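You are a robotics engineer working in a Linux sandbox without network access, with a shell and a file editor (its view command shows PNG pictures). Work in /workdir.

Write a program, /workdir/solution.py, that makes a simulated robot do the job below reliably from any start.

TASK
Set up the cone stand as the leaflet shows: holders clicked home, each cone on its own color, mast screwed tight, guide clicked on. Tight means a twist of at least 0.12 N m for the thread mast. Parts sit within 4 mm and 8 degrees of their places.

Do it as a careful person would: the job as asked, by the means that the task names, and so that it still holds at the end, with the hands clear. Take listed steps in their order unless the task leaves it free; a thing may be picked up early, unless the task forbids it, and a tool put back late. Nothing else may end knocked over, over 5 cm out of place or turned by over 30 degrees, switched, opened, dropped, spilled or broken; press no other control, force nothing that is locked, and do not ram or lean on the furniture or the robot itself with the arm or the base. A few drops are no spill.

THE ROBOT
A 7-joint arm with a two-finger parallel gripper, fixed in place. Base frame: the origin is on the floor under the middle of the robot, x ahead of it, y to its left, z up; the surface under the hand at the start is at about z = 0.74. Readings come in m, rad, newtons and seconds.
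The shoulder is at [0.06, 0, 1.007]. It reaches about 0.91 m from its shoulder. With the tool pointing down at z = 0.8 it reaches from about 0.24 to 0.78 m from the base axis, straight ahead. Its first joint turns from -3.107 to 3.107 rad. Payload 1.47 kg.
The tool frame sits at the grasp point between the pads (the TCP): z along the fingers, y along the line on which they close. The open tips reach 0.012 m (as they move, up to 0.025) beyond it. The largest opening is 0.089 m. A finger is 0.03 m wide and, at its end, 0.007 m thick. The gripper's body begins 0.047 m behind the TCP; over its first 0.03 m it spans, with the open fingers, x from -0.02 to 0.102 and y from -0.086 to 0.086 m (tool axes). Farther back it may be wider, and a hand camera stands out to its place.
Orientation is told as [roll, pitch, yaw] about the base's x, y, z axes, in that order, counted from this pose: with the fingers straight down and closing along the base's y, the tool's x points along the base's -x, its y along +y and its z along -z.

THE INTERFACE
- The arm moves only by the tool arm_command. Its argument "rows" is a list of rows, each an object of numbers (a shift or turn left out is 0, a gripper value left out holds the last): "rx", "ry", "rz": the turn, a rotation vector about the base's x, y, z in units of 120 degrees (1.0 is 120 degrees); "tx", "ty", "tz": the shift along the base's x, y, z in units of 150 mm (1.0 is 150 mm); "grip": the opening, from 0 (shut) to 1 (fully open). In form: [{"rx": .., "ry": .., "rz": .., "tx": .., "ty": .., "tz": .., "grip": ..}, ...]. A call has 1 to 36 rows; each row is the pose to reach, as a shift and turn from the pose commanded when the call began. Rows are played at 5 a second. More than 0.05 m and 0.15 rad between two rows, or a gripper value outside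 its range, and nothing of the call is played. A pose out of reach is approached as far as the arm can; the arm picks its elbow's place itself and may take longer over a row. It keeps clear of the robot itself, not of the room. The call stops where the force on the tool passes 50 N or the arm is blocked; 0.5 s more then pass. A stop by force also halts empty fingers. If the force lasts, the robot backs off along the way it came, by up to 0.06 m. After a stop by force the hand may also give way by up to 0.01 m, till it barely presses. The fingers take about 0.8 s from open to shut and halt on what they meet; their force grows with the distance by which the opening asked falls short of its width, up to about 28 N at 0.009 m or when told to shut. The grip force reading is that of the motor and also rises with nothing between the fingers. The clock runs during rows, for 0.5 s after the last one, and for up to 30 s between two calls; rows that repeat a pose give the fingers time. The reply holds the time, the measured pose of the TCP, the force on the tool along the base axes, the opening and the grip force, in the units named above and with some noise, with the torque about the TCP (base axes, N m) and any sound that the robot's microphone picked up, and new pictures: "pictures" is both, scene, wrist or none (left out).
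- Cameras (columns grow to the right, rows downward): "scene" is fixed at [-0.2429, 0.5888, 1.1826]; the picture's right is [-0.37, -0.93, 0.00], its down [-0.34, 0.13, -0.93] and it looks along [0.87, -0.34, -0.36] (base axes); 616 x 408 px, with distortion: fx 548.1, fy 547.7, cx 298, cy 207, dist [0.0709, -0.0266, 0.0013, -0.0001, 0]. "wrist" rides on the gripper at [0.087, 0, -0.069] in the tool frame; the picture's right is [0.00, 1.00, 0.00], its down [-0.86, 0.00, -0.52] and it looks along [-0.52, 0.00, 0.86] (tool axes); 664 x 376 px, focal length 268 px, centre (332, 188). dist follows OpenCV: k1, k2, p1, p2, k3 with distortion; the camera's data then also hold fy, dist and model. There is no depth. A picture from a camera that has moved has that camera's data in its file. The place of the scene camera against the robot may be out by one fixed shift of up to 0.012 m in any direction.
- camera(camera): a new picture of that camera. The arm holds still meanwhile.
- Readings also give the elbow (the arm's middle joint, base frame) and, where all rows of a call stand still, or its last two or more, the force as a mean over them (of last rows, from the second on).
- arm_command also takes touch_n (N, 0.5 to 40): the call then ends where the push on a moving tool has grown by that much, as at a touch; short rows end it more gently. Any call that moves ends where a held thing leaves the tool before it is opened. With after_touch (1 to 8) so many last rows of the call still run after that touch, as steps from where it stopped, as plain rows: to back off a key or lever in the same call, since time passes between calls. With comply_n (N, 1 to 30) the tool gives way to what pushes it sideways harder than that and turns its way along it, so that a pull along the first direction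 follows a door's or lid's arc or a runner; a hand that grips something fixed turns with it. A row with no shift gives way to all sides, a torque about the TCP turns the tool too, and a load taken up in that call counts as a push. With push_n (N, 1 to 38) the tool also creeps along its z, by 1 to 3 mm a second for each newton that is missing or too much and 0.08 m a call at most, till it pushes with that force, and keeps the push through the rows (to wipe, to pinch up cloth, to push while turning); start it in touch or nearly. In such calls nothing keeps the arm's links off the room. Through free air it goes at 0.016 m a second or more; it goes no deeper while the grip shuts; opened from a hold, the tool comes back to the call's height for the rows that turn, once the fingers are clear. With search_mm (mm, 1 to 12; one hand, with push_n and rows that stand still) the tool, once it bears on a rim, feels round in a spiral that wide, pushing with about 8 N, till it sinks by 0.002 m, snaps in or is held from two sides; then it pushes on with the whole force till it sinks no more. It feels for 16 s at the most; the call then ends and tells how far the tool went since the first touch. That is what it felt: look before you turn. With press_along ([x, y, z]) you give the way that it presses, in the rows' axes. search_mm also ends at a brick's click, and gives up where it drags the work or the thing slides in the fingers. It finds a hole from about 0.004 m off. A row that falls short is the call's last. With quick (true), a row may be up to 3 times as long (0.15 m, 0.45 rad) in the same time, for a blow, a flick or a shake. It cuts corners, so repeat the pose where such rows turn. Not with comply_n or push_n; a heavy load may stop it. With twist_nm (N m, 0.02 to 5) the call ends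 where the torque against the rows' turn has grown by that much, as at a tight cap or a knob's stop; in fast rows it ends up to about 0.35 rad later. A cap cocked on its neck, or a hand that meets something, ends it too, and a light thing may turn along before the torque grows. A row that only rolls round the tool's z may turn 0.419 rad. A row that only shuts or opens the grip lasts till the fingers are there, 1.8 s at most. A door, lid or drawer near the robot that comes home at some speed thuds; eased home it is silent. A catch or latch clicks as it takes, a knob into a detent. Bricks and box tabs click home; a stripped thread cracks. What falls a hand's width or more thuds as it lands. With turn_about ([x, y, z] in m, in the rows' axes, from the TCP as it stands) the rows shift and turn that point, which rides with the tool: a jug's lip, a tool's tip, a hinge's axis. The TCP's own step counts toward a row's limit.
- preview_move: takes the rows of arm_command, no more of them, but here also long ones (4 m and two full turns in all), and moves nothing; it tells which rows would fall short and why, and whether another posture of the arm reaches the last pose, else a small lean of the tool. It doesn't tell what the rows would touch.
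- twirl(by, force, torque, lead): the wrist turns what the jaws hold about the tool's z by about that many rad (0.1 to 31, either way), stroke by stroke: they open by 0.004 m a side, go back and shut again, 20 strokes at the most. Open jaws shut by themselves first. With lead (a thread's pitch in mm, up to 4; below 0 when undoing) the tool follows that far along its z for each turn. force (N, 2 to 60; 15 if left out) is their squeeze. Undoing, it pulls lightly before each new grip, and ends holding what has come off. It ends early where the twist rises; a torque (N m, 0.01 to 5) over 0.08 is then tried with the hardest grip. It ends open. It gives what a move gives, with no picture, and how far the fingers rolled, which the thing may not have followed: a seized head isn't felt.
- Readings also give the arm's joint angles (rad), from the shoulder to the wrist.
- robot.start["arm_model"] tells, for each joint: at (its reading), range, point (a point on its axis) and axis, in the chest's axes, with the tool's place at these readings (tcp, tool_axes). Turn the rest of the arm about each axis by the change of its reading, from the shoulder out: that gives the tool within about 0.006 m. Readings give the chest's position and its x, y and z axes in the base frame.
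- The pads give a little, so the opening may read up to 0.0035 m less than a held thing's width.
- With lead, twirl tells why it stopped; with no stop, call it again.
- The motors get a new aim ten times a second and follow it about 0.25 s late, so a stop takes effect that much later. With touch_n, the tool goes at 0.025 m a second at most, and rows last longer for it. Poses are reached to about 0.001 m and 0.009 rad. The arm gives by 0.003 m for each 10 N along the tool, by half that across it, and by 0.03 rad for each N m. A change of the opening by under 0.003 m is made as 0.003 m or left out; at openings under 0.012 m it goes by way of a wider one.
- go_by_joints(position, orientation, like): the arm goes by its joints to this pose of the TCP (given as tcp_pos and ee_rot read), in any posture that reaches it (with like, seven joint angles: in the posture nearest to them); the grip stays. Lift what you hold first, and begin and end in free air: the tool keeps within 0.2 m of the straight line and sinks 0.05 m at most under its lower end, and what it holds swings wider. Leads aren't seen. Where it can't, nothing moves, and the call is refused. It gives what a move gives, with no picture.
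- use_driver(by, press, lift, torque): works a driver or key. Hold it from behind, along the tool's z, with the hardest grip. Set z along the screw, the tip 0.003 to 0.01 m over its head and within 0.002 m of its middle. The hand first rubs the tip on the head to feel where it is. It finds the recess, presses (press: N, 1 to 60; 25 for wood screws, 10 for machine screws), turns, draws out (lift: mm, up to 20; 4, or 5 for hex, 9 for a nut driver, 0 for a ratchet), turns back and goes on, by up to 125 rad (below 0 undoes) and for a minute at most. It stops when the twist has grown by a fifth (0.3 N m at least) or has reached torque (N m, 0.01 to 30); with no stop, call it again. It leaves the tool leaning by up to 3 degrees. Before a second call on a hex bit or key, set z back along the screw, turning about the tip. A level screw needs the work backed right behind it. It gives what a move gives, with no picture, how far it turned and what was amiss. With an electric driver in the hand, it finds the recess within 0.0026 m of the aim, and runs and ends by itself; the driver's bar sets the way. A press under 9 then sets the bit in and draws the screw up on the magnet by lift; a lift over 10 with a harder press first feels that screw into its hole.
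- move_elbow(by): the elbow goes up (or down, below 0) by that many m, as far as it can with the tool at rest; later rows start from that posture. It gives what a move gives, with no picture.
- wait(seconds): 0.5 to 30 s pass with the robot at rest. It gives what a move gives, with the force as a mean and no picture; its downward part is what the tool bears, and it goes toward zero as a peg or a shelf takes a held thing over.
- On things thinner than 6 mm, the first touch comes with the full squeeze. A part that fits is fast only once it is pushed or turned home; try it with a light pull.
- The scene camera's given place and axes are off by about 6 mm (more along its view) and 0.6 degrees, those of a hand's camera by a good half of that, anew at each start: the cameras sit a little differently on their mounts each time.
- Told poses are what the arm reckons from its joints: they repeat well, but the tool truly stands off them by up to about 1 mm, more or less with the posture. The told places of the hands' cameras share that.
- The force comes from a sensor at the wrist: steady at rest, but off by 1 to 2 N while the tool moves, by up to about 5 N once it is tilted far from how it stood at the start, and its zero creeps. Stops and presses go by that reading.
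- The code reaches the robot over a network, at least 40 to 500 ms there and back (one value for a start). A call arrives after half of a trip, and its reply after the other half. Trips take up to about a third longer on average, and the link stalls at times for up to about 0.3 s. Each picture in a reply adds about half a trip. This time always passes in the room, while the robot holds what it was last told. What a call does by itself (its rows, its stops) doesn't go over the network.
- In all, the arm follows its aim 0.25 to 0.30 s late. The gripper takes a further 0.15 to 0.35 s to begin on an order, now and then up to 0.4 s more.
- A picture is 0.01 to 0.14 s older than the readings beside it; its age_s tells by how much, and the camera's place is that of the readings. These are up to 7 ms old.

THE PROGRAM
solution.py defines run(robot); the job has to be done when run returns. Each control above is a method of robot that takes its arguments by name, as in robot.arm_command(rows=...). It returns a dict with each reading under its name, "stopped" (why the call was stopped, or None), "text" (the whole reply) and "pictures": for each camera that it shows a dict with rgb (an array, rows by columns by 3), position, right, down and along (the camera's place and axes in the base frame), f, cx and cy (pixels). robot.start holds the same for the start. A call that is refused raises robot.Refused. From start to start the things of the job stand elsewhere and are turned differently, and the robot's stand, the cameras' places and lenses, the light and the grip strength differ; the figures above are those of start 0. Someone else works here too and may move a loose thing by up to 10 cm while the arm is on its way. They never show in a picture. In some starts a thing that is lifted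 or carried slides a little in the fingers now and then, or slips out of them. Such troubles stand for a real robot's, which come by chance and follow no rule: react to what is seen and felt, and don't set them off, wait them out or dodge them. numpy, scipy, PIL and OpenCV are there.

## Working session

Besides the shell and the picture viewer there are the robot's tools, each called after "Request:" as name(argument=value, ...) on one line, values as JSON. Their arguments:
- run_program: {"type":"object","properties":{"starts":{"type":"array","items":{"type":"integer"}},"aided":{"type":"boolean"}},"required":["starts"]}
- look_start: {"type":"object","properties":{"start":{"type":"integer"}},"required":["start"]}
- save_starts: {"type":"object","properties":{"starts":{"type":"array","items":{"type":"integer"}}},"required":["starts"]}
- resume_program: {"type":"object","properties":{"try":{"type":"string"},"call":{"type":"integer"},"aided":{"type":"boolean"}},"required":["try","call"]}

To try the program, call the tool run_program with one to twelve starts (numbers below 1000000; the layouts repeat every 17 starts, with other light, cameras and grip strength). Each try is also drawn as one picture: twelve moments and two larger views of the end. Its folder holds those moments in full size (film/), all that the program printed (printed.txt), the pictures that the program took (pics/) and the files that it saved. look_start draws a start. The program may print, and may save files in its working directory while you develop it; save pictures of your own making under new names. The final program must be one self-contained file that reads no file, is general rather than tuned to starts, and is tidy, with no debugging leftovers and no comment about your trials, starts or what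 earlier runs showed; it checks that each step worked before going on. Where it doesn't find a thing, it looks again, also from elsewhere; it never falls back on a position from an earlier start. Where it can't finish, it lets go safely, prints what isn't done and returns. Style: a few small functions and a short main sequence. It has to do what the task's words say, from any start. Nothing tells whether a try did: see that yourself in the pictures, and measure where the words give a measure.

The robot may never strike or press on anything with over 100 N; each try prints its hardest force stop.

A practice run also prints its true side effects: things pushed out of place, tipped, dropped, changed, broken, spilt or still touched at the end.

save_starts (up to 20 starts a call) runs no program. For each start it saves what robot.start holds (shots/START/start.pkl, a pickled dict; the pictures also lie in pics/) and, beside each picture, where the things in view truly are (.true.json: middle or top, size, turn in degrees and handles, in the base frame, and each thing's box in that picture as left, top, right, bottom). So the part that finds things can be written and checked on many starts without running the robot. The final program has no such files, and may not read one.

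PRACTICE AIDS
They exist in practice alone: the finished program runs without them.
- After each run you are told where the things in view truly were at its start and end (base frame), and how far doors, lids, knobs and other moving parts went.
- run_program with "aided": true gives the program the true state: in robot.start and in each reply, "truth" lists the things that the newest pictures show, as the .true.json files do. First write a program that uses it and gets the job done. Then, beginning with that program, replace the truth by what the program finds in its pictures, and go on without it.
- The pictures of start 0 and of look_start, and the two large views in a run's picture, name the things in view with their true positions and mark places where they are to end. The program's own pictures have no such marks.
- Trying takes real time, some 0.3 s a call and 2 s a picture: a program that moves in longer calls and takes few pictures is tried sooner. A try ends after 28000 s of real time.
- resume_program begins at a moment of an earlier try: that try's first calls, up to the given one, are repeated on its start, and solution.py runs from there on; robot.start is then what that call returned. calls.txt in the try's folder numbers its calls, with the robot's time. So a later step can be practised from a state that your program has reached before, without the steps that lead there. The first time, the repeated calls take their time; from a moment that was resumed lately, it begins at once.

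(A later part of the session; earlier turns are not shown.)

```bash
cd /workdir/dev; cat p3.py
```

```text
# ---------------------------------------------------------------- taking and putting down

def endwise(thing, way):
    """Whether the fingers close along the thing's axis: on its two ends, or on the guide's ring."""
    return thing.slanted and abs(np.sin(way.yaw)) > .7


def grip_point(thing, way):
    if way.gap is not None:
        return thing.at(RING * heading(way.gap) + RING_HEIGHT * UP)
    return thing.at((thing.shape.heights[-1] / 2 if endwise(thing, way) else GRIPS[thing.kind].height + way.slide) * UP)


def span(thing, way):
    """How wide a thing is between the fingers."""
    if endwise(thing, way):
        return thing.shape.heights[-1] + .002 if way.gap is None else RING_SPAN
    return 2 * thing.shape.radius(GRIPS[thing.kind].height + way.slide + np.linspace(-.012, .012, 7)).max()


def fingertips(pose, opening):
    return pose[0] + corners(hand_boxes(opening)[:2]).reshape(-1, 3) @ pose[1].T


def grasp(table, thing, way):
    """The tool's pose for taking a thing; for a slanted one the yaw counts from its foot to the grip."""
    point = grip_point(thing, way)
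    yaw = np.float64(way.yaw + thing.slanted * bearing(point - thing.foot))
    axes = hand(yaw, way.lean, way.roll)
    pos = point - .012 * axes[:, 2] + way.shift * heading(yaw) + way.rise * UP
    lowest = fingertips((pos, axes), span(thing, way))[:, 2].min()
    return pos + max(table.ground(point) + GRIPS[thing.kind].floor - lowest, 0) * UP, axes


def grasp_cost(table, thing, way, cloud):
    pos, axes = grasp(table, thing, way)
    opening = span(thing, way) + way.play
    higher_tip = fingertips((pos, axes), span(thing, way))[:, 2].reshape(2, -1).min(1).max()
    if opening > .089 or higher_tip > grip_point(thing, way)[2] - .002 or spare_reach(pos + .05 * UP, axes) < 0:
        return np.inf
    return awkwardness((pos, axes), opening, cloud, table.height)


def placing(thing, pose, foot, spin=0.):
    """The tool's pose that holds the thing upright with its foot there."""
    twist = turn(spin * UP) @ righting(thing.axis)
    return foot + twist @ (pose[0] - thing.foot), twist @ pose[1]


def best_placing(table, thing, pose, seat):
    """The cost and the spin of the handiest way to hold the thing over its seat, spokes as drawn."""
    cloud, costs = table.cloud(thing), []
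    square = bearing(seat.axes[:, 0]) - bearing(righting(thing.axis) @ thing.axes[:, 0])
    for spin in square + (SPOKES if thing.kind == "guide" else AROUND):
        pos, axes = placing(thing, pose, seat.foot + .004 * UP, spin)
        if spare_reach(pos + (JOINTS[thing.kind].entry + .02) * UP, axes) >= 0:
            near = cloud[cloud[:, 2] > table.height + PLATE + .002] if thing.kind == "holder" else cloud
            costs.append((awkwardness((pos, axes), span(thing, Grasp(0, 0)) + PLAY, near, table.height), spin))
    return min(costs, default=(np.inf, 0.))


def plan_grasp(table, thing, seat):
    """The best grasp from which the thing can go straight to its seat; empty if there is none."""
    cloud, plans = table.cloud(thing), [(np.inf, ())]
    for lean in np.radians(GRIPS[thing.kind].leans):
        ways = [Grasp(yaw, lean) for yaw in AROUND] if thing.upright else [Grasp(0., lean - thing.tilt)]
        cost, way = min((grasp_cost(table, thing, way, cloud), way) for way in ways)
        if cost < np.inf and abs(way.lean) < .6:
            cost += best_placing(table, thing, grasp(table, thing, way), seat)[0]
            plans.append((cost + 3 * abs(way.lean), way))
    return min(plans)[1]


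def plan_tipping(table, thing, cloud):
    """The cost of the best grasp for tipping the thing onto another face, and that grasp."""
    ways = [Grasp(yaw, lean) for yaw in ([0.] if thing.slanted else AROUND) for lean in (-.35, -.23)]
    return min((grasp_cost(table, thing, way, cloud) + 8 * (way.lean + .35), way) for way in ways)


def odd_grasps(thing):
    """All the grasps by which a thing can be lifted at all, each after a cost for its oddness."""
    yaws = [quarter * np.pi / 2 + skew for quarter in range(4) for skew in (0, .2, -.2)] if thing.slanted else AROUND
    rolls = ODD_ROLLS if thing.slanted else (0,)
    slides = [slide / 1000 for slide in (0,) + GRIPS[thing.kind].slides if thing.slanted or slide >= 0]
    for yaw, lean, roll, rise, play in itertools.product(yaws, ODD_LEANS, rolls, (0, .008), (PLAY, TIGHT_PLAY)):
        plain = Grasp(yaw, lean, roll, rise=rise, play=play)
        skew = thing.slanted * (abs(np.sin(yaw)) + 4 * abs(np.sin(2 * yaw)))
        odd = 3 + skew + abs(lean) + 4 * abs(roll) + 200 * rise + 250 * (PLAY - play)
        shifts = (.008, -.008, .016, -.016) if endwise(thing, plain) else () if thing.slanted else (.008, -.008)
        for way in [plain._replace(slide=slide) for slide in slides] + [plain._replace(shift=shift) for shift in shifts]:
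            yield odd + (way.shift / .01) ** 2 + (4 * way.slide / thing.shape.heights[-1]) ** 2, way


def ring_grasps(guide):
    """The same for the ring of a slanted guide, between two spokes; best are fingers that point at the hub."""
    for gap, yaw, lean, roll in itertools.product(SPOKES + SPOKES[1] / 2, (np.pi / 2, -np.pi / 2), ODD_LEANS, ODD_ROLLS):
        out = guide.axes @ heading(gap)
        fingers = hand(bearing(out) + yaw, lean, roll)[:, 2]
        odd = 6 + 4 * fingers @ out + 8 * abs(fingers @ np.cross(guide.axis, out))
        yield odd, Grasp(yaw, lean, roll, play=TIGHT_PLAY, gap=gap)


def plan_moving(table, thing):
    """A grasp and the hand's lean at the end: for tipping the thing up, else for just moving it; or None."""
    cloud, least, plan = table.cloud(thing), np.inf, None
    if not thing.upright and thing.kind in TIPPING:
        least, way = plan_tipping(table, thing, cloud)
        plan = (way, min(TIPPING_LEAN, way.lean + thing.tilt)) if least < np.inf else None
    for odd, way in sorted((ring_grasps if thing.slanted and thing.kind == "guide" else odd_grasps)(thing)):
        if odd < least and (cost := odd + grasp_cost(table, thing, way, cloud)) < least:
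            least, plan = cost, (way, way.lean)
    return plan


def spot_it(arm, table, thing):
    """Measures a thing anew from close by."""
    view, trials = arm.look(), [thing.moved(nudge) for nudge in NUDGES]
    if refit(thing, [view], trials, ON_TABLE, others=table.things(thing)) < LEAST_QUALITY[thing.kind] - .12:
        if thing in table.loose:
            table.loose.remove(thing)
            table.doubtful.append(thing.key)
        raise Trouble(f"the {thing} is not where it was")
    if thing.kind == "guide":
        fit_spokes(thing, [view])


def reach_for(arm, table, thing, way):
    """Brings the open fingers round a thing, checking its place on the way."""
    if max(abs(arm.reply["joint angles"][2]), abs(arm.reply["joint angles"][4]) / 2) > .9:
        rise_clear(arm)
    pos, axes = grasp(table, thing, way)
    arm.grip(span(thing, way) + way.play)
    travel(arm, table, (in_reach(pos + .075 * UP, axes), axes))
    spot_it(arm, table, thing)
    pos, axes = grasp(table, thing, way)
    back = unit(UP - axes[2, 1] * axes[:, 1])
    arm.move(in_reach(pos + .06 * back, axes), axes)
    if arm.feel(pos, 5, back=back) and arm.pos[2] > pos[2] + .003:
        raise Trouble(f"the hand touched something on its way to the {thing}")


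def take(arm, table, thing, way):
    """Picks a thing up; the fingers centre it and turn it square to themselves, and a ring hangs down."""
    reach_for(arm, table, thing, way)
    arm.grip(0)
    if abs(arm.opening - span(thing, way)) > .008 or arm.opening < SHUT:
        raise Trouble(f"the fingers did not close on the {thing}")
    if table.ground(thing.key) == table.height and thing.kind != "mast":
        table.spots.append((np.r_[thing.key[:2], table.height], .036))
    across, point = arm.axes[:, 1], grip_point(thing, way)
    if way.gap is not None:
        thing.become(thing.moved(0., righting(unit(thing.foot - point), arm.axes[:, 2]), point))
    crosswise = (thing.axis @ across) * across
    square = unit(crosswise if endwise(thing, way) else thing.axis - crosswise)
    thing.become(thing.moved(((arm.pos - point) @ across) * across, righting(thing.axis, square), point))
    arm.held, arm.taken_at = thing, arm.pose
    arm.lift(.05)


def measure_held(arm, view):
    """Finds how the held thing sits in the fingers."""
    trials = [arm.held.moved(-slide * UP, turn(swing * arm.axes[:, 1]), arm.pos) for slide, swing in SLIDES]
    if refit(arm.held, [view], trials, IN_HAND, frame=arm.axes) < .35:
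        raise Trouble(f"the {arm.held} cannot be made out in the hand")


def let_go(arm):
    """Opens the fingers and draws the hand up and back."""
    arm.held = None
    arm.grip(arm.opening + PLAY)
    arm.move(in_reach(arm.pos + .07 * unit(UP - arm.axes[:, 2]), arm.axes))


def resting(thing, ground):
    """The thing as it will settle on its lowest point when it is let go."""
    tilt, height = min(thing.shape.rests, key=lambda rest: abs(np.cos(np.radians(rest[0])) - thing.axis[2]))
    way = bearing(thing.axis)
    axes = tipped(way, np.radians(tilt))
    twist = axes @ tipped(way, thing.tilt).T
    skin = thing.at(thing.shape.skin)
    lowest = skin[skin[:, 2].argmin()]
    return Thing(thing.kind, np.r_[(lowest + twist @ (thing.foot - lowest))[:2], ground + height], axes, thing.tint)


def lowest_point(pose, opening, held):
    """The height of the lowest point of the fingers and the held thing."""
    return min(fingertips(pose, opening)[:, 2].min(), held.at(held.shape.skin)[:, 2].min())


def plan_setting_down(arm, table, lean):
    """The cost and the pose for setting the held thing down on a bare spot, handy for the next grasp."""
    thing, pose = arm.held, arm.pose
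    cloud, plans = table.cloud(thing), [(np.inf, None)]
    roll = -TIPPING_ROLL * (thing.axis @ arm.axes[:, 1]) * (thing.kind == "guide")
    for yaw in AROUND:
        level = np.zeros(3), hand(yaw, lean, roll)
        held = carried(thing, pose, level)
        rest = resting(held, 0.)
        middle = rest.at(rest.shape.heights[-1] / 2 * UP) * (1, 1, 0)
        size = np.linalg.norm((rest.at(rest.shape.skin) - middle)[:, :2], axis=1).max()
        offset = -middle - lowest_point(level, arm.opening, held) * UP
        for spot, room in table.spots:
            goal, after = (spot + offset, level[1]), rest.moved(spot - middle)
            if room < min(size + .008, .07) or abs(hand_yaw(*goal)) > (1.4 if lean > .6 else 2.6):
                continue
            if spare_reach(spot + .12 * UP, TOOL_DOWN) < .01 or np.linalg.norm((cloud - spot)[:, :2], axis=1).min() < size + .015:
                continue
            cost = awkwardness(goal, arm.opening + PLAY, cloud, table.height - .01) + 1.5 * np.linalg.norm(goal[0] - pose[0])
            cost += 60 * max(size + .025 - room, 0)
            if cost < min(plans, key=lambda plan: plan[0])[0]:
                plans.append((cost + (0 if after.upright else plan_tipping(table, after, cloud)[0]), goal))
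    return min(plans, key=lambda plan: plan[0])


def movable_near(table, thing):
    """The thing, then what could be moved to get at it: loose parts and, on the plate, seated cones."""
    cones = [table.seat(*step) for step in STEPS if step in table.seated and step[0] == "cone"]
    others = sorted(table.loose + cones * int(table.on_plate(thing)), key=lambda other: np.linalg.norm(other.key - thing.key))
    return [other for other in others if other in cones or np.linalg.norm(other.key - thing.key) < .12]


def turn_over(arm, table, wanted):
    """Tips a thing towards standing up, or puts it somewhere handier, or else moves what is in the way."""
    for thing in movable_near(table, wanted):
        if plan := plan_moving(table, thing):
            break
    else:
        raise Trouble(f"the hand cannot get at the {wanted}")
    if thing not in table.loose:
        table.unseat(("cone", thing.tint))
        table.loose.append(thing)
    take(arm, table, thing, plan[0])
    cost, goal = plan_setting_down(arm, table, plan[1])
    if cost == np.inf:
        raise Trouble(f"there is no free spot for the {thing}")
    travel(arm, table, (goal[0] + .03 * UP, goal[1]))
    arm.feel(goal[0] - .008 * UP, 3, .0015)
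    rest = resting(thing, table.height)
    let_go(arm)
    thing.become(rest)


# ---------------------------------------------------------------- the steps

def line_up(arm, table, step):
    """Holds the part upright just over what it goes onto; returns the tool's place for that."""
    for _ in range(4):
        view = arm.look()
        measure_held(arm, view)
        if 0 < measure_base(table, [view], 1) < .5:
            raise Trouble("the base is not where it was")
        foot = table.seat(*step).foot + JOINTS[step[0]].hover * UP
        miss, plumb = foot - arm.held.foot, arm.held.axis[2] > np.cos(JOINTS[step[0]].lean)
        if plumb and np.linalg.norm(miss) < .003:
            break
        arm.move(*((arm.pos + miss,) if plumb else placing(arm.held, arm.pose, foot)))
    return arm.pos + foot - arm.held.foot


def insert(arm, table, step):
    """Lowers the held part onto its seat, trying round about if it lands on a rim."""
    joint, level = JOINTS[step[0]], table.seat(*step).foot[2]
    for offset in PECKS:
        arm.feel(line_up(arm, table, step) + offset - (joint.hover + .005) * UP, joint.force, .0015)
        if arm.held.foot[2] - level < joint.caught:
            return
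        arm.lift(level + joint.hover - arm.held.foot[2])
    raise Trouble(f"the {arm.held} did not go on")


def next_part(table, seat):
    """The part to handle next, strays on the plate first, and a grasp if it can go straight to the seat."""
    wanted = [thing for thing in table.loose if (thing.kind, thing.tint) == (seat.kind, seat.tint)]
    parts = [thing for thing in table.loose if table.on_plate(thing)] or wanted
    if not parts:
        raise Trouble(f"no loose {seat} was found")
    thing = min(parts, key=lambda part: 0 if part.upright else 1 + plan_tipping(table, part, table.cloud(part))[0])
    ready = thing in wanted and (thing.upright or thing.kind not in TIPPING)
    return thing, ready and plan_grasp(table, thing, seat)


def bring(arm, table, step, thing, way):
    """Fetches a part and puts it in its place on the base."""
    take(arm, table, thing, way)
    seat = table.seat(*step)
    spin = best_placing(table, thing, arm.pose, seat)[1]
    pos, axes = placing(thing, arm.pose, seat.foot + (JOINTS[thing.kind].entry + .025) * UP, spin)
    travel(arm, table, (in_reach(pos, axes), axes))
    arm.clicked = False
    insert(arm, table, step)
    if thing.kind in CLICKING:
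        arm.press(thing.foot[2] - seat.foot[2])
    table.loose.remove(thing)
    table.seated.add(step)
    let_go(arm)
    height = sits(table, [arm.look()], *step)
    if height is None:
        raise Trouble(f"the {thing} does not show in its place")
    if thing.kind == "cone" or thing.kind in CLICKING and arm.clicked and height < HOME[thing.kind]:
        table.fast.add(step)


def click_home(arm, table, step):
    """Presses a part home with the shut fingertips, harder if no click is heard."""
    seat = table.seat(*step)
    top = seat.foot + (seat.shape.heights[-1] + .025) * UP
    cloud, now = table.cloud(seat), bearing(arm.pos - SHOULDER) + hand_yaw(*arm.pose)
    yaw = min(now + AROUND, key=lambda yaw: awkwardness((top, hand(yaw)), 0., cloud, table.height) + abs(wrap(yaw - now)))
    travel(arm, table, (top + (JOINTS[seat.kind].entry + .005) * UP, hand(yaw)))
    arm.grip(0)
    arm.clicked = False
    if not arm.feel(top - .005 * UP, 5, .002):
        raise Trouble(f"the {seat} was not under the fingers")
    arm.press(arm.pos[2] - top[2])
    proud = arm.pos[2] - top[2]
    arm.lift(.06)
    height = sits(table, [arm.look()], *step)
    if height is None or not (arm.clicked or max(proud, height) < HOME[seat.kind]):
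        raise Trouble(f"the {seat} did not go home")


def tighten(arm, table):
    """Screws the standing mast down until it stops at the wanted torque."""
    mast = table.seat("mast")
    mast.foot = mast.foot + .004 * UP
    reach_for(arm, table, mast, Grasp(bearing(mast.foot - SHOULDER), 0.))
    stops = 0
    for _ in range(7):
        reply = arm.call("twirl", by=25, force=15, torque=MAST_TORQUE, lead=1.25)
        stops = stops + 1 if "torque asked" in reply["text"] else 0
        if stops == 2:
            break
    arm.aim = arm.pos
    let_go(arm)
    if stops < 2:
        raise Trouble("the mast did not get tight")


def fasten(arm, table, step):
    if step[0] == "mast":
        tighten(arm, table)
    elif step[0] in CLICKING:
        click_home(arm, table, step)
    table.fast.add(step)


def assemble(arm, table):
    """Works at the first step that is not done, until none is left."""
    moves = 0
    while table.undone():
        step = table.undone()[0]
        if step in table.seated:
            fasten(arm, table, step)
            continue
        thing, way = next_part(table, table.seat(*step))
        moves = 0 if way else moves + 1
        if way:
            bring(arm, table, step, thing, way)
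        elif moves > MOST_MOVES:
            raise Trouble(f"the {thing} could not be got ready to go on")
        else:
            turn_over(arm, table, thing)


def free_hand(arm, table):
    """Puts a held part back where it was taken, and draws the fingers clear of everything."""
    if arm.held:
        try:
            arm.lift(.04)
            pos, axes = arm.taken_at
            travel(arm, table, (in_reach(pos + .05 * UP, axes), axes))
            arm.feel(pos - .002 * UP, 3)
        except Trouble:
            if arm.held:
                arm.feel(arm.pos - (lowest_point(arm.pose, arm.opening, arm.held) - table.height) * UP, 3)
    if arm.held or arm.reply["finger_force"] > 5 and arm.opening > SHUT:
        let_go(arm)


def run(robot):
    arm, table = Arm(robot), Table()
    most_done = setbacks = 0
    while setbacks < PATIENCE:
        try:
            free_hand(arm, table)
            survey(arm, table, SURVEY_SHIFTS[setbacks % len(SURVEY_SHIFTS)])
            if not table.undone():
                print("The cone stand is set up.")
                return
            if setbacks < 2 and any(table.missing(*part) for part in PARTS):
                raise Trouble("not all parts were found")
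            assemble(arm, table)
        except Trouble as trouble:
            print(f"Looking again: {trouble}.")
        setbacks = 0 if len(table.fast) > most_done else setbacks + 1
        most_done = max(most_done, len(table.fast))
    with contextlib.suppress(Trouble):
        free_hand(arm, table)
        rise_clear(arm)
    print("Not done:", ", ".join(f"{colour or 'the'} {kind}" for kind, colour in table.undone()))
```

```bash
cd /workdir/dev; cat show.sh; cat wrap.py | head -120; grep -n -i "force" ../runs/042_start301/printed.txt | grep -v "touch" | head -20; ls ../runs/042_start301
```

```text
#!/bin/bash
# show.sh dir from to
awk -v a=$2 -v b=$3 '/^[0-9]/{n=$1} n>=a&&n<=b' /workdir/runs/$1/dbg.txt | grep -v "^[0-9]* look" | sed -E 's/ mean force: \[[^]]*\]//; s/<bring<assembl?e?//; s/ t [0-9.]+ / /' | cut -c1-${4:-230}
"""dev wrapper: logs calls, pickles replies"""
import sys,pickle,time,numpy as np,cv2,builtins,traceback
np.set_printoptions(precision=4,suppress=True,linewidth=200)
STD=('time','tcp_pos','ee_rot','ft_force','moment','grip_width','finger_force','joint angles','elbow','chest position','chest axes',"joints allow a turn about the tool's z of")
class Rec:
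    def __init__(s,robot):
        s.r=robot; s.start=robot.start; s.Refused=robot.Refused; s.n=0; s.f=open('log.pkl','wb'); s.dbg=open('dbg.txt','w',buffering=1); s.put(('start',{},robot.start)); s.truth={}
    def put(s,x):
        name,k,r=x
        if isinstance(r,dict):
            r=dict(r); r['pictures']={c:{**p,'rgb':cv2.imencode('.png',np.ascontiguousarray(p['rgb']))[1]} for c,p in r.get('pictures',{}).items()}
        pickle.dump((name,k,r),s.f); s.f.flush()
    def log(s,*a): print(*a,file=s.dbg)
    def __getattr__(s,name):
        def f(**k):
            s.n+=1
            try: r=getattr(s.r,name)(**k)
            except s.Refused as e:
                s.log(s.n,name,'REFUSED',e); s.put((name,k,str(e))); raise
            s.put((name,k,r)); describe(s,name,k,r); return r
        return f
def describe(s,name,k,r):
    who='<'.join(x.name for x in traceback.extract_stack()[::-1] if x.filename.endswith('sol.py') and x.name not in('call','play','follow','run','<lambda>'))[:44]
    extra=[l[:200].replace('the force on the tool changed by as much as was asked; the commanded pose now lies on the row\'s line, as far along as the tool got','TOUCH') for l in r['text'].split('\n') if l.split(':')[0] not in STD and 'picture' not in l[:12]]
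    o={a:b for a,b in k.items() if a not in('rows','position','orientation','like')}
    if name=='preview_move':
        if 'fall short' in r['text']: s.log(s.n,'preview',r['text'][r['text'].find('('):][:110])
    elif 'tcp_pos' in r: s.log(s.n,who,len(k.get('rows',[])),o or '','t',r['time'],r['tcp_pos'],'F',r['ft_force'],'w',r['grip_width'],r['finger_force'],'q357',np.round(r['joint angles'],1)[[2,4,6]],*extra)
class Replay:
    class Refused(Exception): pass
    def __init__(s,d,quiet=True):
        s.L=[]; s.n=0; s.quiet=quiet
        with open(d+'/log.pkl','rb') as f:
            while 1:
                try: s.L.append(pickle.load(f))
                except EOFError: break
        s.start=s.get(0)
    def get(s,i):
        r=s.L[i][2]
        if isinstance(r,dict): r=dict(r); r['pictures']={c:{**p,'rgb':cv2.imdecode(p['rgb'],1)} for c,p in r['pictures'].items()}
        return r
    def log(s,*a): print(*a)
    def __getattr__(s,name):
        def f(**k):
            s.n+=1
            if s.n>=len(s.L) or s.L[s.n][0]!=name: raise SystemExit(f'replay ends at {s.n}')
            r=s.get(s.n)
            if isinstance(r,str): raise s.Refused(r)
            return r
        return f
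def instrument(m,rob):
    def logged(name):
        f=getattr(m,name)
        def g(thing,views,*a,**k):
            f0,a0=thing.foot.copy(),thing.axis.copy(); q=f(thing,views,*a,**k)
            who=sys._getframe(1).f_code.co_name; who2=sys._getframe(2).f_code.co_name
            if who not in('candidates','find_loose','refit','<listcomp>','<genexpr>','review') and not(who2=='review' and q<.4): rob.log('    fit',who,thing,thing.foot,'d',((thing.foot-f0)*1000).round(1),'turn %.1f tilt %.1f q %.2f'%(np.degrees(np.arccos(min(1,a0@thing.axis))),np.degrees(np.arccos(np.clip(thing.axis[2],-1,1))),q))
            return q
        setattr(m,name,g)
    logged('fit'); logged('refit')
    s0=m.survey
    def survey(arm,table,*a):
        t=time.process_time(); ok=s0(arm,table,*a)
        rob.log('  SURVEY',ok,'cpu %.0f'%(time.process_time()-t),'mount',arm.mount,sorted(table.seated,key=str),'leaflet',None if table.leaflet is None else table.leaflet.mean((0,1)),'spots',len(table.spots)); [rob.log('     ',t,t.key.round(3),int(np.degrees(np.arccos(np.clip(t.axis[2],-1,1))))) for t in table.loose]; return ok
    m.survey=survey
    def pr(*a): rob.log('  PRINT',*a); builtins.print(f'[{rob.n}]',*a) if isinstance(rob,Rec) else None
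    m.print=pr
def dropper(m,rob,plan,seed):
    """dev only: opens the fingers part way through carries. plan: kind -> (probability, most)"""
    rng=np.random.default_rng(seed); follow=m.Arm.follow; left={k:v[1] for k,v in plan.items()}
    def f(arm,poses):
        who=[x.name for x in traceback.extract_stack()]
        k=arm.held and arm.held.kind
        if k in plan and left[k]>0 and 'travel' in who and 'free_hand' not in who and rng.random()<plan[k][0]*(.3 if 'turn_over' in who else 1):
            left[k]-=1; n=min(int(len(poses)*rng.random()**plan[k][2]),len(poses)-1); a=max(n-8,0)
            if a: follow(arm,poses[:a])
            part=poses[a:n+4]; part=part+part[-1:]*2; rows=arm.rows(part); w=min((arm.opening+.02)/.089,1)
            for r in rows[max(n-a-2,0):]: r['grip']=w
            lost=arm.held; rob.log('  DROP',lost,n,len(poses),m.carried(lost,arm.pose,poses[n]).foot); builtins.print(f'[{rob.n}] DROP {lost} {n}/{len(poses)}')
            arm.held=None; arm.call('arm_command',rows=rows); arm.aim=arm.pos; arm.grip(0)
            raise m.Trouble('dropped')
        return follow(arm,poses)
    m.Arm.follow=f
calls.txt
dbg.txt
film
film.png
log.pkl
pics
printed.txt
solution.py
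```

```bash
cd /workdir/runs; for s in 300 301 302 303 304 305 306 307 308 309 310 311; do echo == $s; grep -E "feel<press" 042_start$s/dbg.txt | sed -E 's/ mean force: \[[^]]*\]//; s/<bring<assembl?e?//; s/q357.*\] //' | cut -c1-210; done | head -130
```

```text
== 300
86 feel<press 35 {'touch_n': 28} t 218.3 [0.3375, 0.2678, 0.7852] F [-1.9, -1.5, 1.6] w 0.0307 27.9 heard: snap hardest press of base, trunk or arm so far: 44 N stops so far: 1 stopped in row 18: TOUCH
125 feel<press 35 {'touch_n': 28} t 321.3 [0.4181, 0.339, 0.782] F [-0.5, -0.3, 1.0] w 0.0323 28.0 heard: snap hardest press of base, trunk or arm so far: 44 N stops so far: 1 stopped in row 25: TOUCH
169 feel<press 35 {'touch_n': 28} t 430.6 [0.347, 0.4139, 0.7846] F [-0.9, -0.8, 0.1] w 0.0323 28.2 heard: snap hardest press of base, trunk or arm so far: 44 N stops so far: 1 stopped in row 25: TOUCH
217 feel<press 35 {'touch_n': 28} t 552.6 [0.2708, 0.3483, 0.782] F [-0.6, -0.7, -0.4] w 0.0317 28.2 heard: snap hardest press of base, trunk or arm so far: 44 N stops so far: 1 stopped in row 24: TOUCH
339 feel<press 27 {'touch_n': 28} t 946.9 [0.3448, 0.3436, 0.9526] F [-0.6, -0.7, 1.2] w 0.0182 28.3 hardest press of base, trunk or arm so far: 44 N stops so far: 1 stopped in row 20: TOUCH
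340 feel<press 31 {'touch_n': 36} t 951.7 [0.3445, 0.3433, 0.9511] F [-0.3, -0.3, 0.7] w 0.0182 27.4 heard: snap hardest press of base, trunk or arm so far: 44 N stops so far: 1 stopped in row 20: TOUCH
== 301
82 feel<press 35 {'touch_n': 28} t 222.8 [0.5065, 0.165, 0.7974] F [-2.2, -0.6, 4.0] w 0.0304 27.8 stopped in row 18: TOUCH
83 feel<press 35 {'touch_n': 36} t 228.2 [0.5067, 0.1651, 0.7816] F [0.9, 0.2, 0.4] w 0.0304 28.1 heard: snap stops so far: 1, the hardest at 64 N stopped in row 22: the force on the tool passed its limit at 64
130 feel<press 35 {'touch_n': 28} t 353.7 [0.5797, 0.2384, 0.7814] F [-0.3, -0.9, 0.2] w 0.0323 27.9 heard: snap stops so far: 1, the hardest at 64 N stopped in row 28: TOUCH
177 feel<press 35 {'touch_n': 28} t 476.2 [0.5077, 0.3128, 0.7813] F [-0.6, -1.2, -0.2] w 0.0307 27.5 heard: snap stops so far: 1, the hardest at 64 N stopped in row 31: TOUCH
226 feel<press 35 {'touch_n': 28} t 611.0 [0.4339, 0.2393, 0.7817] F [-0.4, -1.1, 0.4] w 0.0304 28.4 stops so far: 1, the hardest at 64 N stopped in row 28: TOUCH
227 feel<press 29 {'touch_n': 36} t 615.1 [0.4338, 0.2393, 0.7817] F [2.2, -1.9, -1.1] w 0.0304 27.7 stops so far: 1, the hardest at 64 N stopped in row 15: TOUCH
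228 feel<press 32 {'touch_n': 40} t 619.5 [0.4334, 0.2391, 0.7817] F [-0.9, -2.7, 1.0] w 0.0304 28.3 stops so far: 1, the hardest at 64 N stopped in row 17: TOUCH
236 feel<press<click_home<fasten<assemble 27 {'touch_n': 28} t 639.3 [0.4332, 0.2377, 0.821] F [0.2, -0.5, 0.1] w 0.0 22.5 heard: snap stops so far: 1, the hardest at 64 N stopped in row 15: TOUCH
350 feel<press 27 {'touch_n': 28} t 1040.7 [0.504, 0.2367, 0.952] F [1.2, 0.3, 0.3] w 0.0176 28.1 heard: snap stops so far: 1, the hardest at 64 N stopped in row 24: TOUCH
== 302
83 feel<press 35 {'touch_n': 28} t 213.5 [0.498, 0.2943, 0.7846] F [0.1, 0.1, 0.6] w 0.0308 27.6 heard: snap stopped in row 26: TOUCH
119 feel<press 35 {'touch_n': 28} t 309.8 [0.5834, 0.3559, 0.7837] F [1.2, 1.5, -1.5] w 0.0304 28.0 heard: snap stopped in row 31: TOUCH
167 feel<press 35 {'touch_n': 28} t 439.8 [0.5226, 0.4392, 0.786] F [-0.6, -0.6, -9.5] w 0.0304 27.7 stopped in row 25: TOUCH
168 feel<press 33 {'touch_n': 36} t 446.0 [0.5207, 0.4406, 0.7831] F [-4.0, -5.8, -1.7] w 0.0304 27.6 stopped in row 27: TOUCH
169 feel<press 34 {'touch_n': 40} t 451.3 [0.5208, 0.4407, 0.783] F [-2.8, -3.3, 3.1] w 0.0304 27.8 stopped in row 22: TOUCH
177 feel<press<click_home<fasten<assemble 29 {'touch_n': 28} t 471.9 [0.5211, 0.4399, 0.8223] F [-1.6, -1.3, 2.8] w 0.0 21.7 heard: snap stopped in row 20: TOUCH
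223 feel<press 35 {'touch_n': 28} t 600.7 [0.4369, 0.3789, 0.7826] F [-0.7, -0.6, 0.0] w 0.0324 28.0 heard: snap stopped in row 25: TOUCH
341 feel<press 27 {'touch_n': 28} t 995.9 [0.5095, 0.3685, 0.9534] F [-1.3, -0.9, 1.8] w 0.0176 28.0 stopped in row 23: TOUCH
342 feel<press 31 {'touch_n': 36} t 1001.4 [0.509, 0.3681, 0.9519] F [-0.9, -0.3, 1.7] w 0.0176 27.6 heard: snap stopped in row 23: TOUCH
== 303
81 feel<press 35 {'touch_n': 28} t 183.8 [0.428, 0.1885, 0.7839] F [-0.9, -0.7, 0.4] w 0.0308 27.8 heard: snap stopped in row 22: TOUCH
116 feel<press 35 {'touch_n': 28} t 263.8 [0.5027, 0.2605, 0.7821] F [-0.8, -0.8, 0.8] w 0.0328 27.8 heard: snap stopped in row 26: TOUCH
151 feel<press 35 {'touch_n': 28} t 344.6 [0.4307, 0.3366, 0.7821] F [-1.3, 1.2, 0.2] w 0.0304 28.1 stopped in row 28: TOUCH
152 feel<press 30 {'touch_n': 36} t 348.2 [0.4303, 0.3365, 0.7821] F [-1.8, 1.7, 0.4] w 0.0304 27.8 stopped in row 15: TOUCH
153 feel<press 33 {'touch_n': 40} t 352.2 [0.43, 0.3356, 0.782] F [-3.4, -0.6, 3.9] w 0.0304 28.1 stopped in row 17: TOUCH
161 feel<press<click_home<fasten<assemble 29 {'touch_n': 28} t 368.8 [0.4306, 0.3351, 0.8217] F [-0.9, -1.2, 1.8] w 0.0 21.8 heard: snap stopped in row 16: TOUCH
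195 feel<press 35 {'touch_n': 28} t 448.2 [0.3561, 0.2632, 0.7821] F [-1.6, -3.1, -0.4] w 0.0308 27.2 stopped in row 26: TOUCH
196 feel<press 30 {'touch_n': 36} t 450.9 [0.3559, 0.2631, 0.7821] F [1.1, -3.6, -1.3] w 0.0308 28.0 stopped in row 10: TOUCH
197 feel<press 33 {'touch_n': 40} t 453.8 [0.3553, 0.2631, 0.7821] F [-2.2, -3.7, 0.8] w 0.0308 28.3 stopped in row 12: TOUCH
205 feel<press<click_home<fasten<assemble 29 {'touch_n': 28} t 469.6 [0.3543, 0.2621, 0.8216] F [-1.6, -1.4, 4.0] w 0.0 21.8 heard: snap stopped in row 13: TOUCH
330 feel<press 27 {'touch_n': 28} t 835.8 [0.4282, 0.262, 0.956] F [-1.8, -2.5, 0.7] w 0.0176 28.2 stopped in row 16: TOUCH
331 feel<press 33 {'touch_n': 36} t 841.0 [0.4285, 0.2627, 0.9517] F [-0.8, -1.6, 0.6] w 0.0176 27.4 heard: snap stopped in row 23: TOUCH
== 304
86 feel<press 35 {'touch_n': 28} t 201.8 [0.4069, 0.1931, 0.7962] F [-1.8, 1.1, -5.7] w 0.0308 27.8 stopped in row 12: TOUCH
87 feel<press 35 {'touch_n': 36} t 205.8 [0.4089, 0.1939, 0.7842] F [-2.5, -2.1, -0.6] w 0.0304 28.2 heard: snap stopped in row 17: TOUCH
122 feel<press 35 {'touch_n': 28} t 293.4 [0.4884, 0.2645, 0.7841] F [-1.0, -1.6, 0.4] w 0.0304 28.0 heard: snap stopped in row 26: TOUCH
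171 feel<press 35 {'touch_n': 28} t 407.2 [0.4191, 0.3424, 0.7824] F [-0.3, -0.5, 1.3] w 0.0304 28.3 heard: snap stopped in row 27: TOUCH
266 feel<press 35 {'touch_n': 28} t 621.8 [0.3404, 0.2715, 0.7848] F [-0.3, -0.6, -1.0] w 0.0304 27.8 heard: snap stopped in row 20: TOUCH
392 feel<press 27 {'touch_n': 28} t 1000.8 [0.4127, 0.2666, 0.9541] F [-1.5, -1.0, 1.6] w 0.0175 27.4 stopped in row 18: TOUCH
393 feel<press 32 {'touch_n': 36} t 1005.7 [0.4125, 0.2664, 0.9525] F [-1.0, -0.8, -1.3] w 0.0175 27.9 heard: snap stopped in row 21: TOUCH
== 305
81 feel<press 35 {'touch_n': 28} t 191.1 [0.4914, 0.1222, 0.7944] F [-0.9, 0.3, -4.3] w 0.0308 28.4 stopped in row 17: TOUCH
82 feel<press 35 {'touch_n': 36} t 196.0 [0.4923, 0.1224, 0.7821] F [-2.5, -0.4, 0.5] w 0.0305 28.4 heard: snap stopped in row 22: TOUCH
120 feel<press 35 {'touch_n': 28} t 287.7 [0.5714, 0.1946, 0.7828] F [-0.7, -0.1, 3.7] w 0.0328 27.5 stopped in row 30: TOUCH
121 feel<press 30 {'touch_n': 36} t 291.9 [0.5714, 0.1946, 0.7823] F [-3.0, -1.3, 5.6] w 0.0328 27.9 stopped in row 18: TOUCH
122 feel<press 33 {'touch_n': 40} t 296.4 [0.5714, 0.1946, 0.7823] F [-3.7, -0.8, 5.9] w 0.0328 27.9 stopped in row 19: TOUCH
130 feel<press<click_home<fasten<assemble 35 {'touch_n': 28} t 313.0 [0.5698, 0.1927, 0.8341] F [-0.5, 0.0, 3.0] w 0.0 21.2 stopped in row 15: TOUCH
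131 feel<press<click_home<fasten<assemble 35 {'touch_n': 36} t 318.2 [0.5692, 0.1927, 0.8213] F [-2.1, 0.2, 4.2] w 0.0 21.6 heard: snap stopped in row 23: TOUCH
179 feel<press 35 {'touch_n': 28} t 433.7 [0.4974, 0.2693, 0.784] F [0.3, 0.3, 0.1] w 0.0305 27.2 heard: snap stopped in row 26: TOUCH
227 feel<press 35 {'touch_n': 28} t 539.5 [0.4218, 0.1995, 0.787] F [-0.1, 0.4, -8.4] w 0.0305 27.8 stopped in row 22: TOUCH
228 feel<press 34 {'touch_n': 36} t 544.2 [0.4215, 0.2001, 0.7824] F [-3.1, -0.6, 0.3] w 0.0305 27.5 stopped in row 21: TOUCH
229 feel<press 34 {'touch_n': 40} t 547.9 [0.4216, 0.2001, 0.7822] F [-3.9, 0.3, 1.4] w 0.0305 27.8 stopped in row 15: TOUCH
237 feel<press<click_home<fasten<assemble 28 {'touch_n': 28} t 565.4 [0.4214, 0.1987, 0.8217] F [-0.1, 0.2, 1.9] w 0.0 21.5 heard: snap stopped in row 15: TOUCH
354 feel<press 27 {'touch_n': 28} t 921.6 [0.494, 0.1961, 0.9579] F [-0.6, 0.0, 1.8] w 0.0176 27.3 stopped in row 16: TOUCH
355 feel<press 33 {'touch_n': 36} t 927.4 [0.4945, 0.1975, 0.9516] F [-1.4, -0.2, 1.7] w 0.0176 27.8 heard: snap stopped in row 26: TOUCH
== 306
86 feel<press 35 {'touch_n': 28} t 198.9 [0.5521, 0.4982, 0.7965] F [-3.4, -2.0, 3.7] w 0.0304 27.9 stopped in row 22: TOUCH
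87 feel<press 35 {'touch_n': 36} t 205.6 [0.5533, 0.4993, 0.7815] F [-1.7, 0.6, 3.1] w 0.0304 28.0 heard: snap stopped in row 30: TOUCH
131 feel<press 35 {'touch_n': 28} t 305.7 [0.4757, 0.4276, 0.7842] F [-2.9, -3.0, 4.0] w 0.0304 27.9 heard: snap stopped in row 27: TOUCH
177 feel<press 35 {'touch_n': 28} t 415.9 [0.547, 0.3517, 0.7818] F [-0.7, 0.0, 0.2] w 0.0323 27.8 heard: snap stopped in row 28: TOUCH
212 feel<press 35 {'touch_n': 28} t 498.8 [0.6212, 0.4203, 0.785] F [-1.3, -1.1, 2.8] w 0.0309 27.8 heard: snap stopped in row 30: TOUCH
328 feel<press 26 {'touch_n': 28} t 852.7 [0.549, 0.4245, 0.9565] F [-1.0, -0.4, 1.8] w 0.0176 28.0 stopped in row 25: TOUCH
329 feel<press 30 {'touch_n': 36} t 859.4 [0.5496, 0.4251, 0.951] F [-7.5, -5.8, 33.9] w 0.0176 28.2 heard: snap
330 feel<press 2  t 860.5 [0.5497, 0.4252, 0.9511] F [-1.1, 0.1, 2.0] w 0.0176 27.6 q357 [ 0.3 -0.2 -0.1]
== 307
83 feel<press 35 {'touch_n': 28} t 192.2 [0.5308, 0.1605, 0.7819] F [-1.7, -0.6, 1.6] w 0.0304 27.7 heard: snap stopped in row 27: TOUCH
122 feel<press 35 {'touch_n': 28} t 291.2 [0.6044, 0.2338, 0.7821] F [-0.4, 0.4, 0.1] w 0.0311 27.9 heard: snap stopped in row 28: TOUCH
218 feel<press 35 {'touch_n': 28} t 498.0 [0.5313, 0.3078, 0.782] F [-0.8, -0.8, 0.2] w 0.0325 27.8 heard: snap stopped in row 28: TOUCH
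265 feel<press 35 {'touch_n': 28} t 603.2 [0.4586, 0.2351, 0.782] F [1.8, -0.2, -1.5] w 0.0325 28.2 stopped in row 28: TOUCH
266 feel<press 30 {'touch_n': 36} t 607.2 [0.4585, 0.235, 0.782] F [-0.2, -0.9, 0.3] w 0.0325 27.7 stopped in row 17: TOUCH
267 feel<press 33 {'touch_n': 40} t 611.0 [0.4581, 0.2349, 0.782] F [0.3, -1.3, 0.8] w 0.0318 28.0 heard: snap stopped in row 16: TOUCH
386 feel<press 27 {'touch_n': 28} t 965.9 [0.5286, 0.2322, 0.9574] F [-0.9, -0.6, 2.0] w 0.0175 28.0 stopped in row 18: TOUCH
387 feel<press 34 {'touch_n': 36} t 971.8 [0.5291, 0.2331, 0.9524] F [0.5, -0.1, 1.0] w 0.0175 28.0 heard: snap stopped in row 27: TOUCH
== 308
88 feel<press 35 {'touch_n': 28} t 196.9 [0.4259, 0.1968, 0.7824] F [1.4, 0.9, -0.3] w 0.0304 27.7 heard: snap stopped in row 27: TOUCH
124 feel<press 35 {'touch_n': 28} t 283.4 [0.4973, 0.2687, 0.7854] F [0.7, -0.2, 0.4] w 0.0304 27.9 heard: snap stopped in row 27: TOUCH
219 feel<press 35 {'touch_n': 28} t 491.8 [0.4255, 0.344, 0.7829] F [-0.7, -0.5, 1.1] w 0.0304 27.8 heard: snap stopped in row 28: TOUCH
267 feel<press 35 {'touch_n': 28} t 601.2 [0.35, 0.269, 0.7846] F [0.4, -0.5, -1.1] w 0.0304 27.9 heard: snap stopped in row 25: TOUCH
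470 feel<press 27 {'touch_n': 28} t 1091.6 [0.4256, 0.2702, 0.9533] F [-0.3, -0.2, 0.3] w 0.0177 28.4 stopped in row 20: TOUCH
471 feel<press 30 {'touch_n': 36} t 1096.3 [0.4254, 0.2701, 0.9518] F [-1.5, -0.8, 1.5] w 0.0177 28.0 heard: snap stopped in row 20: TOUCH
== 309
92 feel<press 35 {'touch_n': 28} t 215.6 [0.4736, 0.0662, 0.7846] F [0.1, 1.7, -0.6] w 0.0304 27.9 heard: snap stopped in row 24: TOUCH
100 feel<press<click_home<fasten<assemble 25 {'touch_n': 28} t 232.4 [0.4752, 0.0669, 0.8212] F [-0.1, 0.2, 0.9] w 0.0 22.5 stopped in row 12: TOUCH
101 feel<press<click_home<fasten<assemble 32 {'touch_n': 36} t 235.8 [0.4753, 0.0671, 0.8212] F [-0.3, 0.4, 0.3] w 0.0 23.3 stopped in row 14: TOUCH
102 feel<press<click_home<fasten<assemble 35 {'touch_n': 40} t 239.3 [0.4747, 0.0664, 0.8213] F [-0.5, 0.5, 2.2] w 0.0 21.6 stopped in row 15: TOUCH
137 feel<press 35 {'touch_n': 28} t 323.8 [0.5505, 0.1391, 0.7846] F [-1.3, -0.1, 0.4] w 0.0307 28.4 heard: snap stopped in row 24: TOUCH
173 feel<press 35 {'touch_n': 28} t 411.2 [0.4776, 0.214, 0.7837] F [-0.3, 0.3, -0.4] w 0.0304 28.5 heard: snap stopped in row 24: TOUCH
225 feel<press 35 {'touch_n': 28} t 538.2 [0.4025, 0.1412, 0.7817] F [1.2, 1.7, -0.9] w 0.0325 28.3 heard: snap stopped in row 26: TOUCH
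340 feel<press 27 {'touch_n': 28} t 895.9 [0.4761, 0.1403, 0.9581] F [-1.5, -0.2, 0.5] w 0.0177 28.4 stopped in row 16: TOUCH
341 feel<press 33 {'touch_n': 36} t 901.7 [0.4776, 0.1398, 0.9511] F [0.6, -1.8, 0.5] w 0.0177 28.1 heard: snap stopped in row 26: TOUCH
== 310
91 feel<press 35 {'touch_n': 28} t 220.8 [0.405, 0.1937, 0.782] F [0.0, -0.6, 0.0] w 0.0305 28.2 heard: snap stopped in row 25: TOUCH
130 feel<press 35 {'touch_n': 28} t 319.6 [0.4909, 0.2437, 0.8005] F [-2.8, -2.2, 3.9] w 0.0305 27.6 stopped in row 18: TOUCH
131 feel<press 35 {'touch_n': 36} t 325.2 [0.4915, 0.2441, 0.7846] F [-3.1, -1.9, 3.1] w 0.0305 27.9 heard: snap stopped in row 24: TOUCH
167 feel<press 35 {'touch_n': 28} t 416.3 [0.4432, 0.3373, 0.7824] F [-0.4, -1.2, 1.3] w 0.0317 28.1 stopped in row 30: TOUCH
168 feel<press 29 {'touch_n': 36} t 420.6 [0.4436, 0.3378, 0.7824] F [-0.9, -0.2, 0.4] w 0.0307 27.4 stopped in row 17: TOUCH
169 feel<press 33 {'touch_n': 40} t 425.1 [0.4434, 0.3381, 0.7822] F [-3.4, -1.7, 4.8] w 0.0307 28.7 stopped in row 19: TOUCH
177 feel<press<click_home<fasten<assemble 29 {'touch_n': 28} t 444.0 [0.4418, 0.335, 0.8217] F [-0.7, -0.5, 1.2] w 0.0 22.2 heard: snap stopped in row 17: TOUCH
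224 feel<press 35 {'touch_n': 28} t 562.4 [0.351, 0.2826, 0.7985] F [-2.4, -2.3, 3.8] w 0.0305 28.0 stopped in row 14: TOUCH
225 feel<press 35 {'touch_n': 36} t 566.8 [0.3515, 0.2829, 0.7821] F [-1.5, -0.5, 2.3] w 0.0305 27.7 heard: snap stops so far: 1, the hardest at 50 N stopped in row 18: the force on the tool passed its limit at
345 feel<press 27 {'touch_n': 28} t 949.6 [0.4239, 0.2658, 0.9536] F [-1.7, -1.0, 1.9] w 0.0175 27.2 stops so far: 1, the hardest at 50 N stopped in row 20: TOUCH
346 feel<press 31 {'touch_n': 36} t 954.3 [0.4239, 0.2655, 0.9535] F [-1.4, -0.5, 3.4] w 0.0175 27.9 stops so far: 1, the hardest at 50 N stopped in row 20: TOUCH
347 feel<press 34 {'touch_n': 40} t 959.4 [0.4237, 0.2654, 0.952] F [-1.4, 1.1, 1.6] w 0.0175 27.6 heard: snap stops so far: 1, the hardest at 50 N stopped in row 21: TOUCH
== 311
82 feel<press 35 {'touch_n': 28} t 205.5 [0.4963, 0.1249, 0.7848] F [-0.9, -0.1, 1.0] w 0.0305 27.8 heard: snap stopped in row 24: TOUCH
114 feel<press 35 {'touch_n': 28} t 286.3 [0.5694, 0.1981, 0.7859] F [-0.1, -0.3, 0.6] w 0.0308 27.3 heard: snap stopped in row 25: TOUCH
158 feel<press 35 {'touch_n': 28} t 396.3 [0.4957, 0.2744, 0.7827] F [-0.4, 0.5, 0.6] w 0.0319 27.6 stopped in row 28: TOUCH
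159 feel<press 29 {'touch_n': 36} t 400.4 [0.4956, 0.2743, 0.7827] F [-3.3, -0.7, 1.8] w 0.0319 27.5 stopped in row 16: TOUCH
160 feel<press 32 {'touch_n': 40} t 404.2 [0.4957, 0.2744, 0.7827] F [-2.1, 1.1, 2.8] w 0.0319 27.5 stopped in row 15: TOUCH
168 feel<press<click_home<fasten<assemble 28 {'touch_n': 28} t 423.2 [0.4962, 0.2718, 0.8225] F [-0.3, -0.7, 1.4] w 0.0 20.0 heard: snap stopped in row 16: TOUCH
213 feel<press 35 {'touch_n': 28} t 542.8 [0.4232, 0.199, 0.7826] F [-0.8, -1.0, 0.3] w 0.0325 26.9 heard: snap stopped in row 25: TOUCH
378 feel<press 27 {'touch_n': 28} t 1022.1 [0.4965, 0.1985, 0.952] F [-0.3, -0.6, -1.3] w 0.0176 28.1 heard: snap stopped in row 21: TOUCH
```

```bash
cd /workdir/dev; cat t17.py; ls ../runs/042_start300/pics | head -5; cat ../runs/042_start300/printed.txt | tail -20; ls ../shots | tr '\n' ' '; cat wrapper_solution.py
```

```text
from t11 import *
from ov import pose
truth={300:1,301:-2,302:-4,303:-2,304:-5,305:0,306:4,307:0,308:3,309:0,310:1,311:7}
for s,e in truth.items():
    d='/workdir/runs/042_start%d'%s; r=Replay(d); m=mount_of(d); L=open(d+'/dbg.txt').read().split('\n'); T,_=setup(d,0,50); out=''
    n=0
    for l in L:
        if l[:1].isdigit(): n=int(l.split()[0])
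        g=re.match(r'    fit (measure_held|sits) guide \[([^]]*)\].* q (\S+)',l)
        if g and float(g.group(3))>.5:
            i=looks(r,0,n)[-1]; v=view(r,i,m); t=Thing('guide',np.array([float(x) for x in g.group(2).split()])); q=fit_spokes(t,[v])
            out+=' %s %.1f(%.2f)'%(g.group(1)[:4],(np.degrees(bearing(t.axes[:,0])-bearing(T.base.axes[:,0]))+30)%60-30,q)
    print(s,'true',e,out,flush=True)
000_scene.json
000_scene.png
000_wrist.json
000_wrist.png
008_wrist.json
[377] The cone stand is set up.
0 1 10 11 12 13 14 15 16 2 3 4 5 6 7 8 9 import os,sys; os.environ['OMP_NUM_THREADS']=os.environ['OPENBLAS_NUM_THREADS']='1'
sys.path.insert(0,'/workdir/dev')
import sol,wrap
def run(robot):
    r=wrap.Rec(robot); wrap.instrument(sol,r)
    cfg=eval(open('/workdir/dev/config').read())
    seed=sum(int(p['rgb'].sum()) for p in robot.start['pictures'].values())+cfg.get('seed',0)
    if cfg.get('plans'): wrap.dropper(sol,r,cfg['plans'][seed%len(cfg['plans'])],seed)
    if cfg.get('resume'):
        import t11,copy
        d,k=min(cfg['resume'],key=lambda o:sol.np.linalg.norm(sol.np.array(wrap.Replay('/workdir/runs/'+o[0]).L[o[2]][2]['tcp_pos'])-robot.start['tcp_pos']))[:2]; d='/workdir/runs/'+d; T,_=t11.setup(d,0,50,sol.STEPS[:k]); T.fast=set(T.seated); m=t11.mount_of(d); A=sol.Arm.__init__
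        def init(s,rob): A(s,rob); s.mount[:]=m
        sol.Arm.__init__=init; T.known_ground=T.base.foot+sol.circle(.3,-.017)[0]; T.known_ground=T.known_ground[sol.np.linalg.norm(T.known_ground[:,:2],axis=1)>.36]; sol.Table=lambda:T
    p=sol.print; n=[0]
    def pr(*a):
        if 'dropped' in a[0]: return
        p(*a); n[0]+=1
        if n[0]>=cfg['maxtrouble']: raise KeyboardInterrupt
    sol.print=pr
    try: sol.run(r)
    except KeyboardInterrupt: pass
    r.log('cpu',wrap.time.process_time())
```

Request:
save_starts(starts=[300,301,302,303,304,305,306,307,308,309,310,311])

```text
shots/300: start.pkl, pics/000_scene.true.json, pics/000_wrist.true.json
shots/301: start.pkl, pics/000_scene.true.json, pics/000_wrist.true.json
shots/302: start.pkl, pics/000_scene.true.json, pics/000_wrist.true.json
shots/303: start.pkl, pics/000_scene.true.json, pics/000_wrist.true.json
shots/304: start.pkl, pics/000_scene.true.json, pics/000_wrist.true.json
shots/305: start.pkl, pics/000_scene.true.json, pics/000_wrist.true.json
shots/306: start.pkl, pics/000_scene.true.json, pics/000_wrist.true.json
shots/307: start.pkl, pics/000_scene.true.json, pics/000_wrist.true.json
shots/308: start.pkl, pics/000_scene.true.json, pics/000_wrist.true.json
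shots/309: start.pkl, pics/000_scene.true.json, pics/000_wrist.true.json
shots/310: start.pkl, pics/000_scene.true.json, pics/000_wrist.true.json
shots/311: start.pkl, pics/000_scene.true.json, pics/000_wrist.true.json
```

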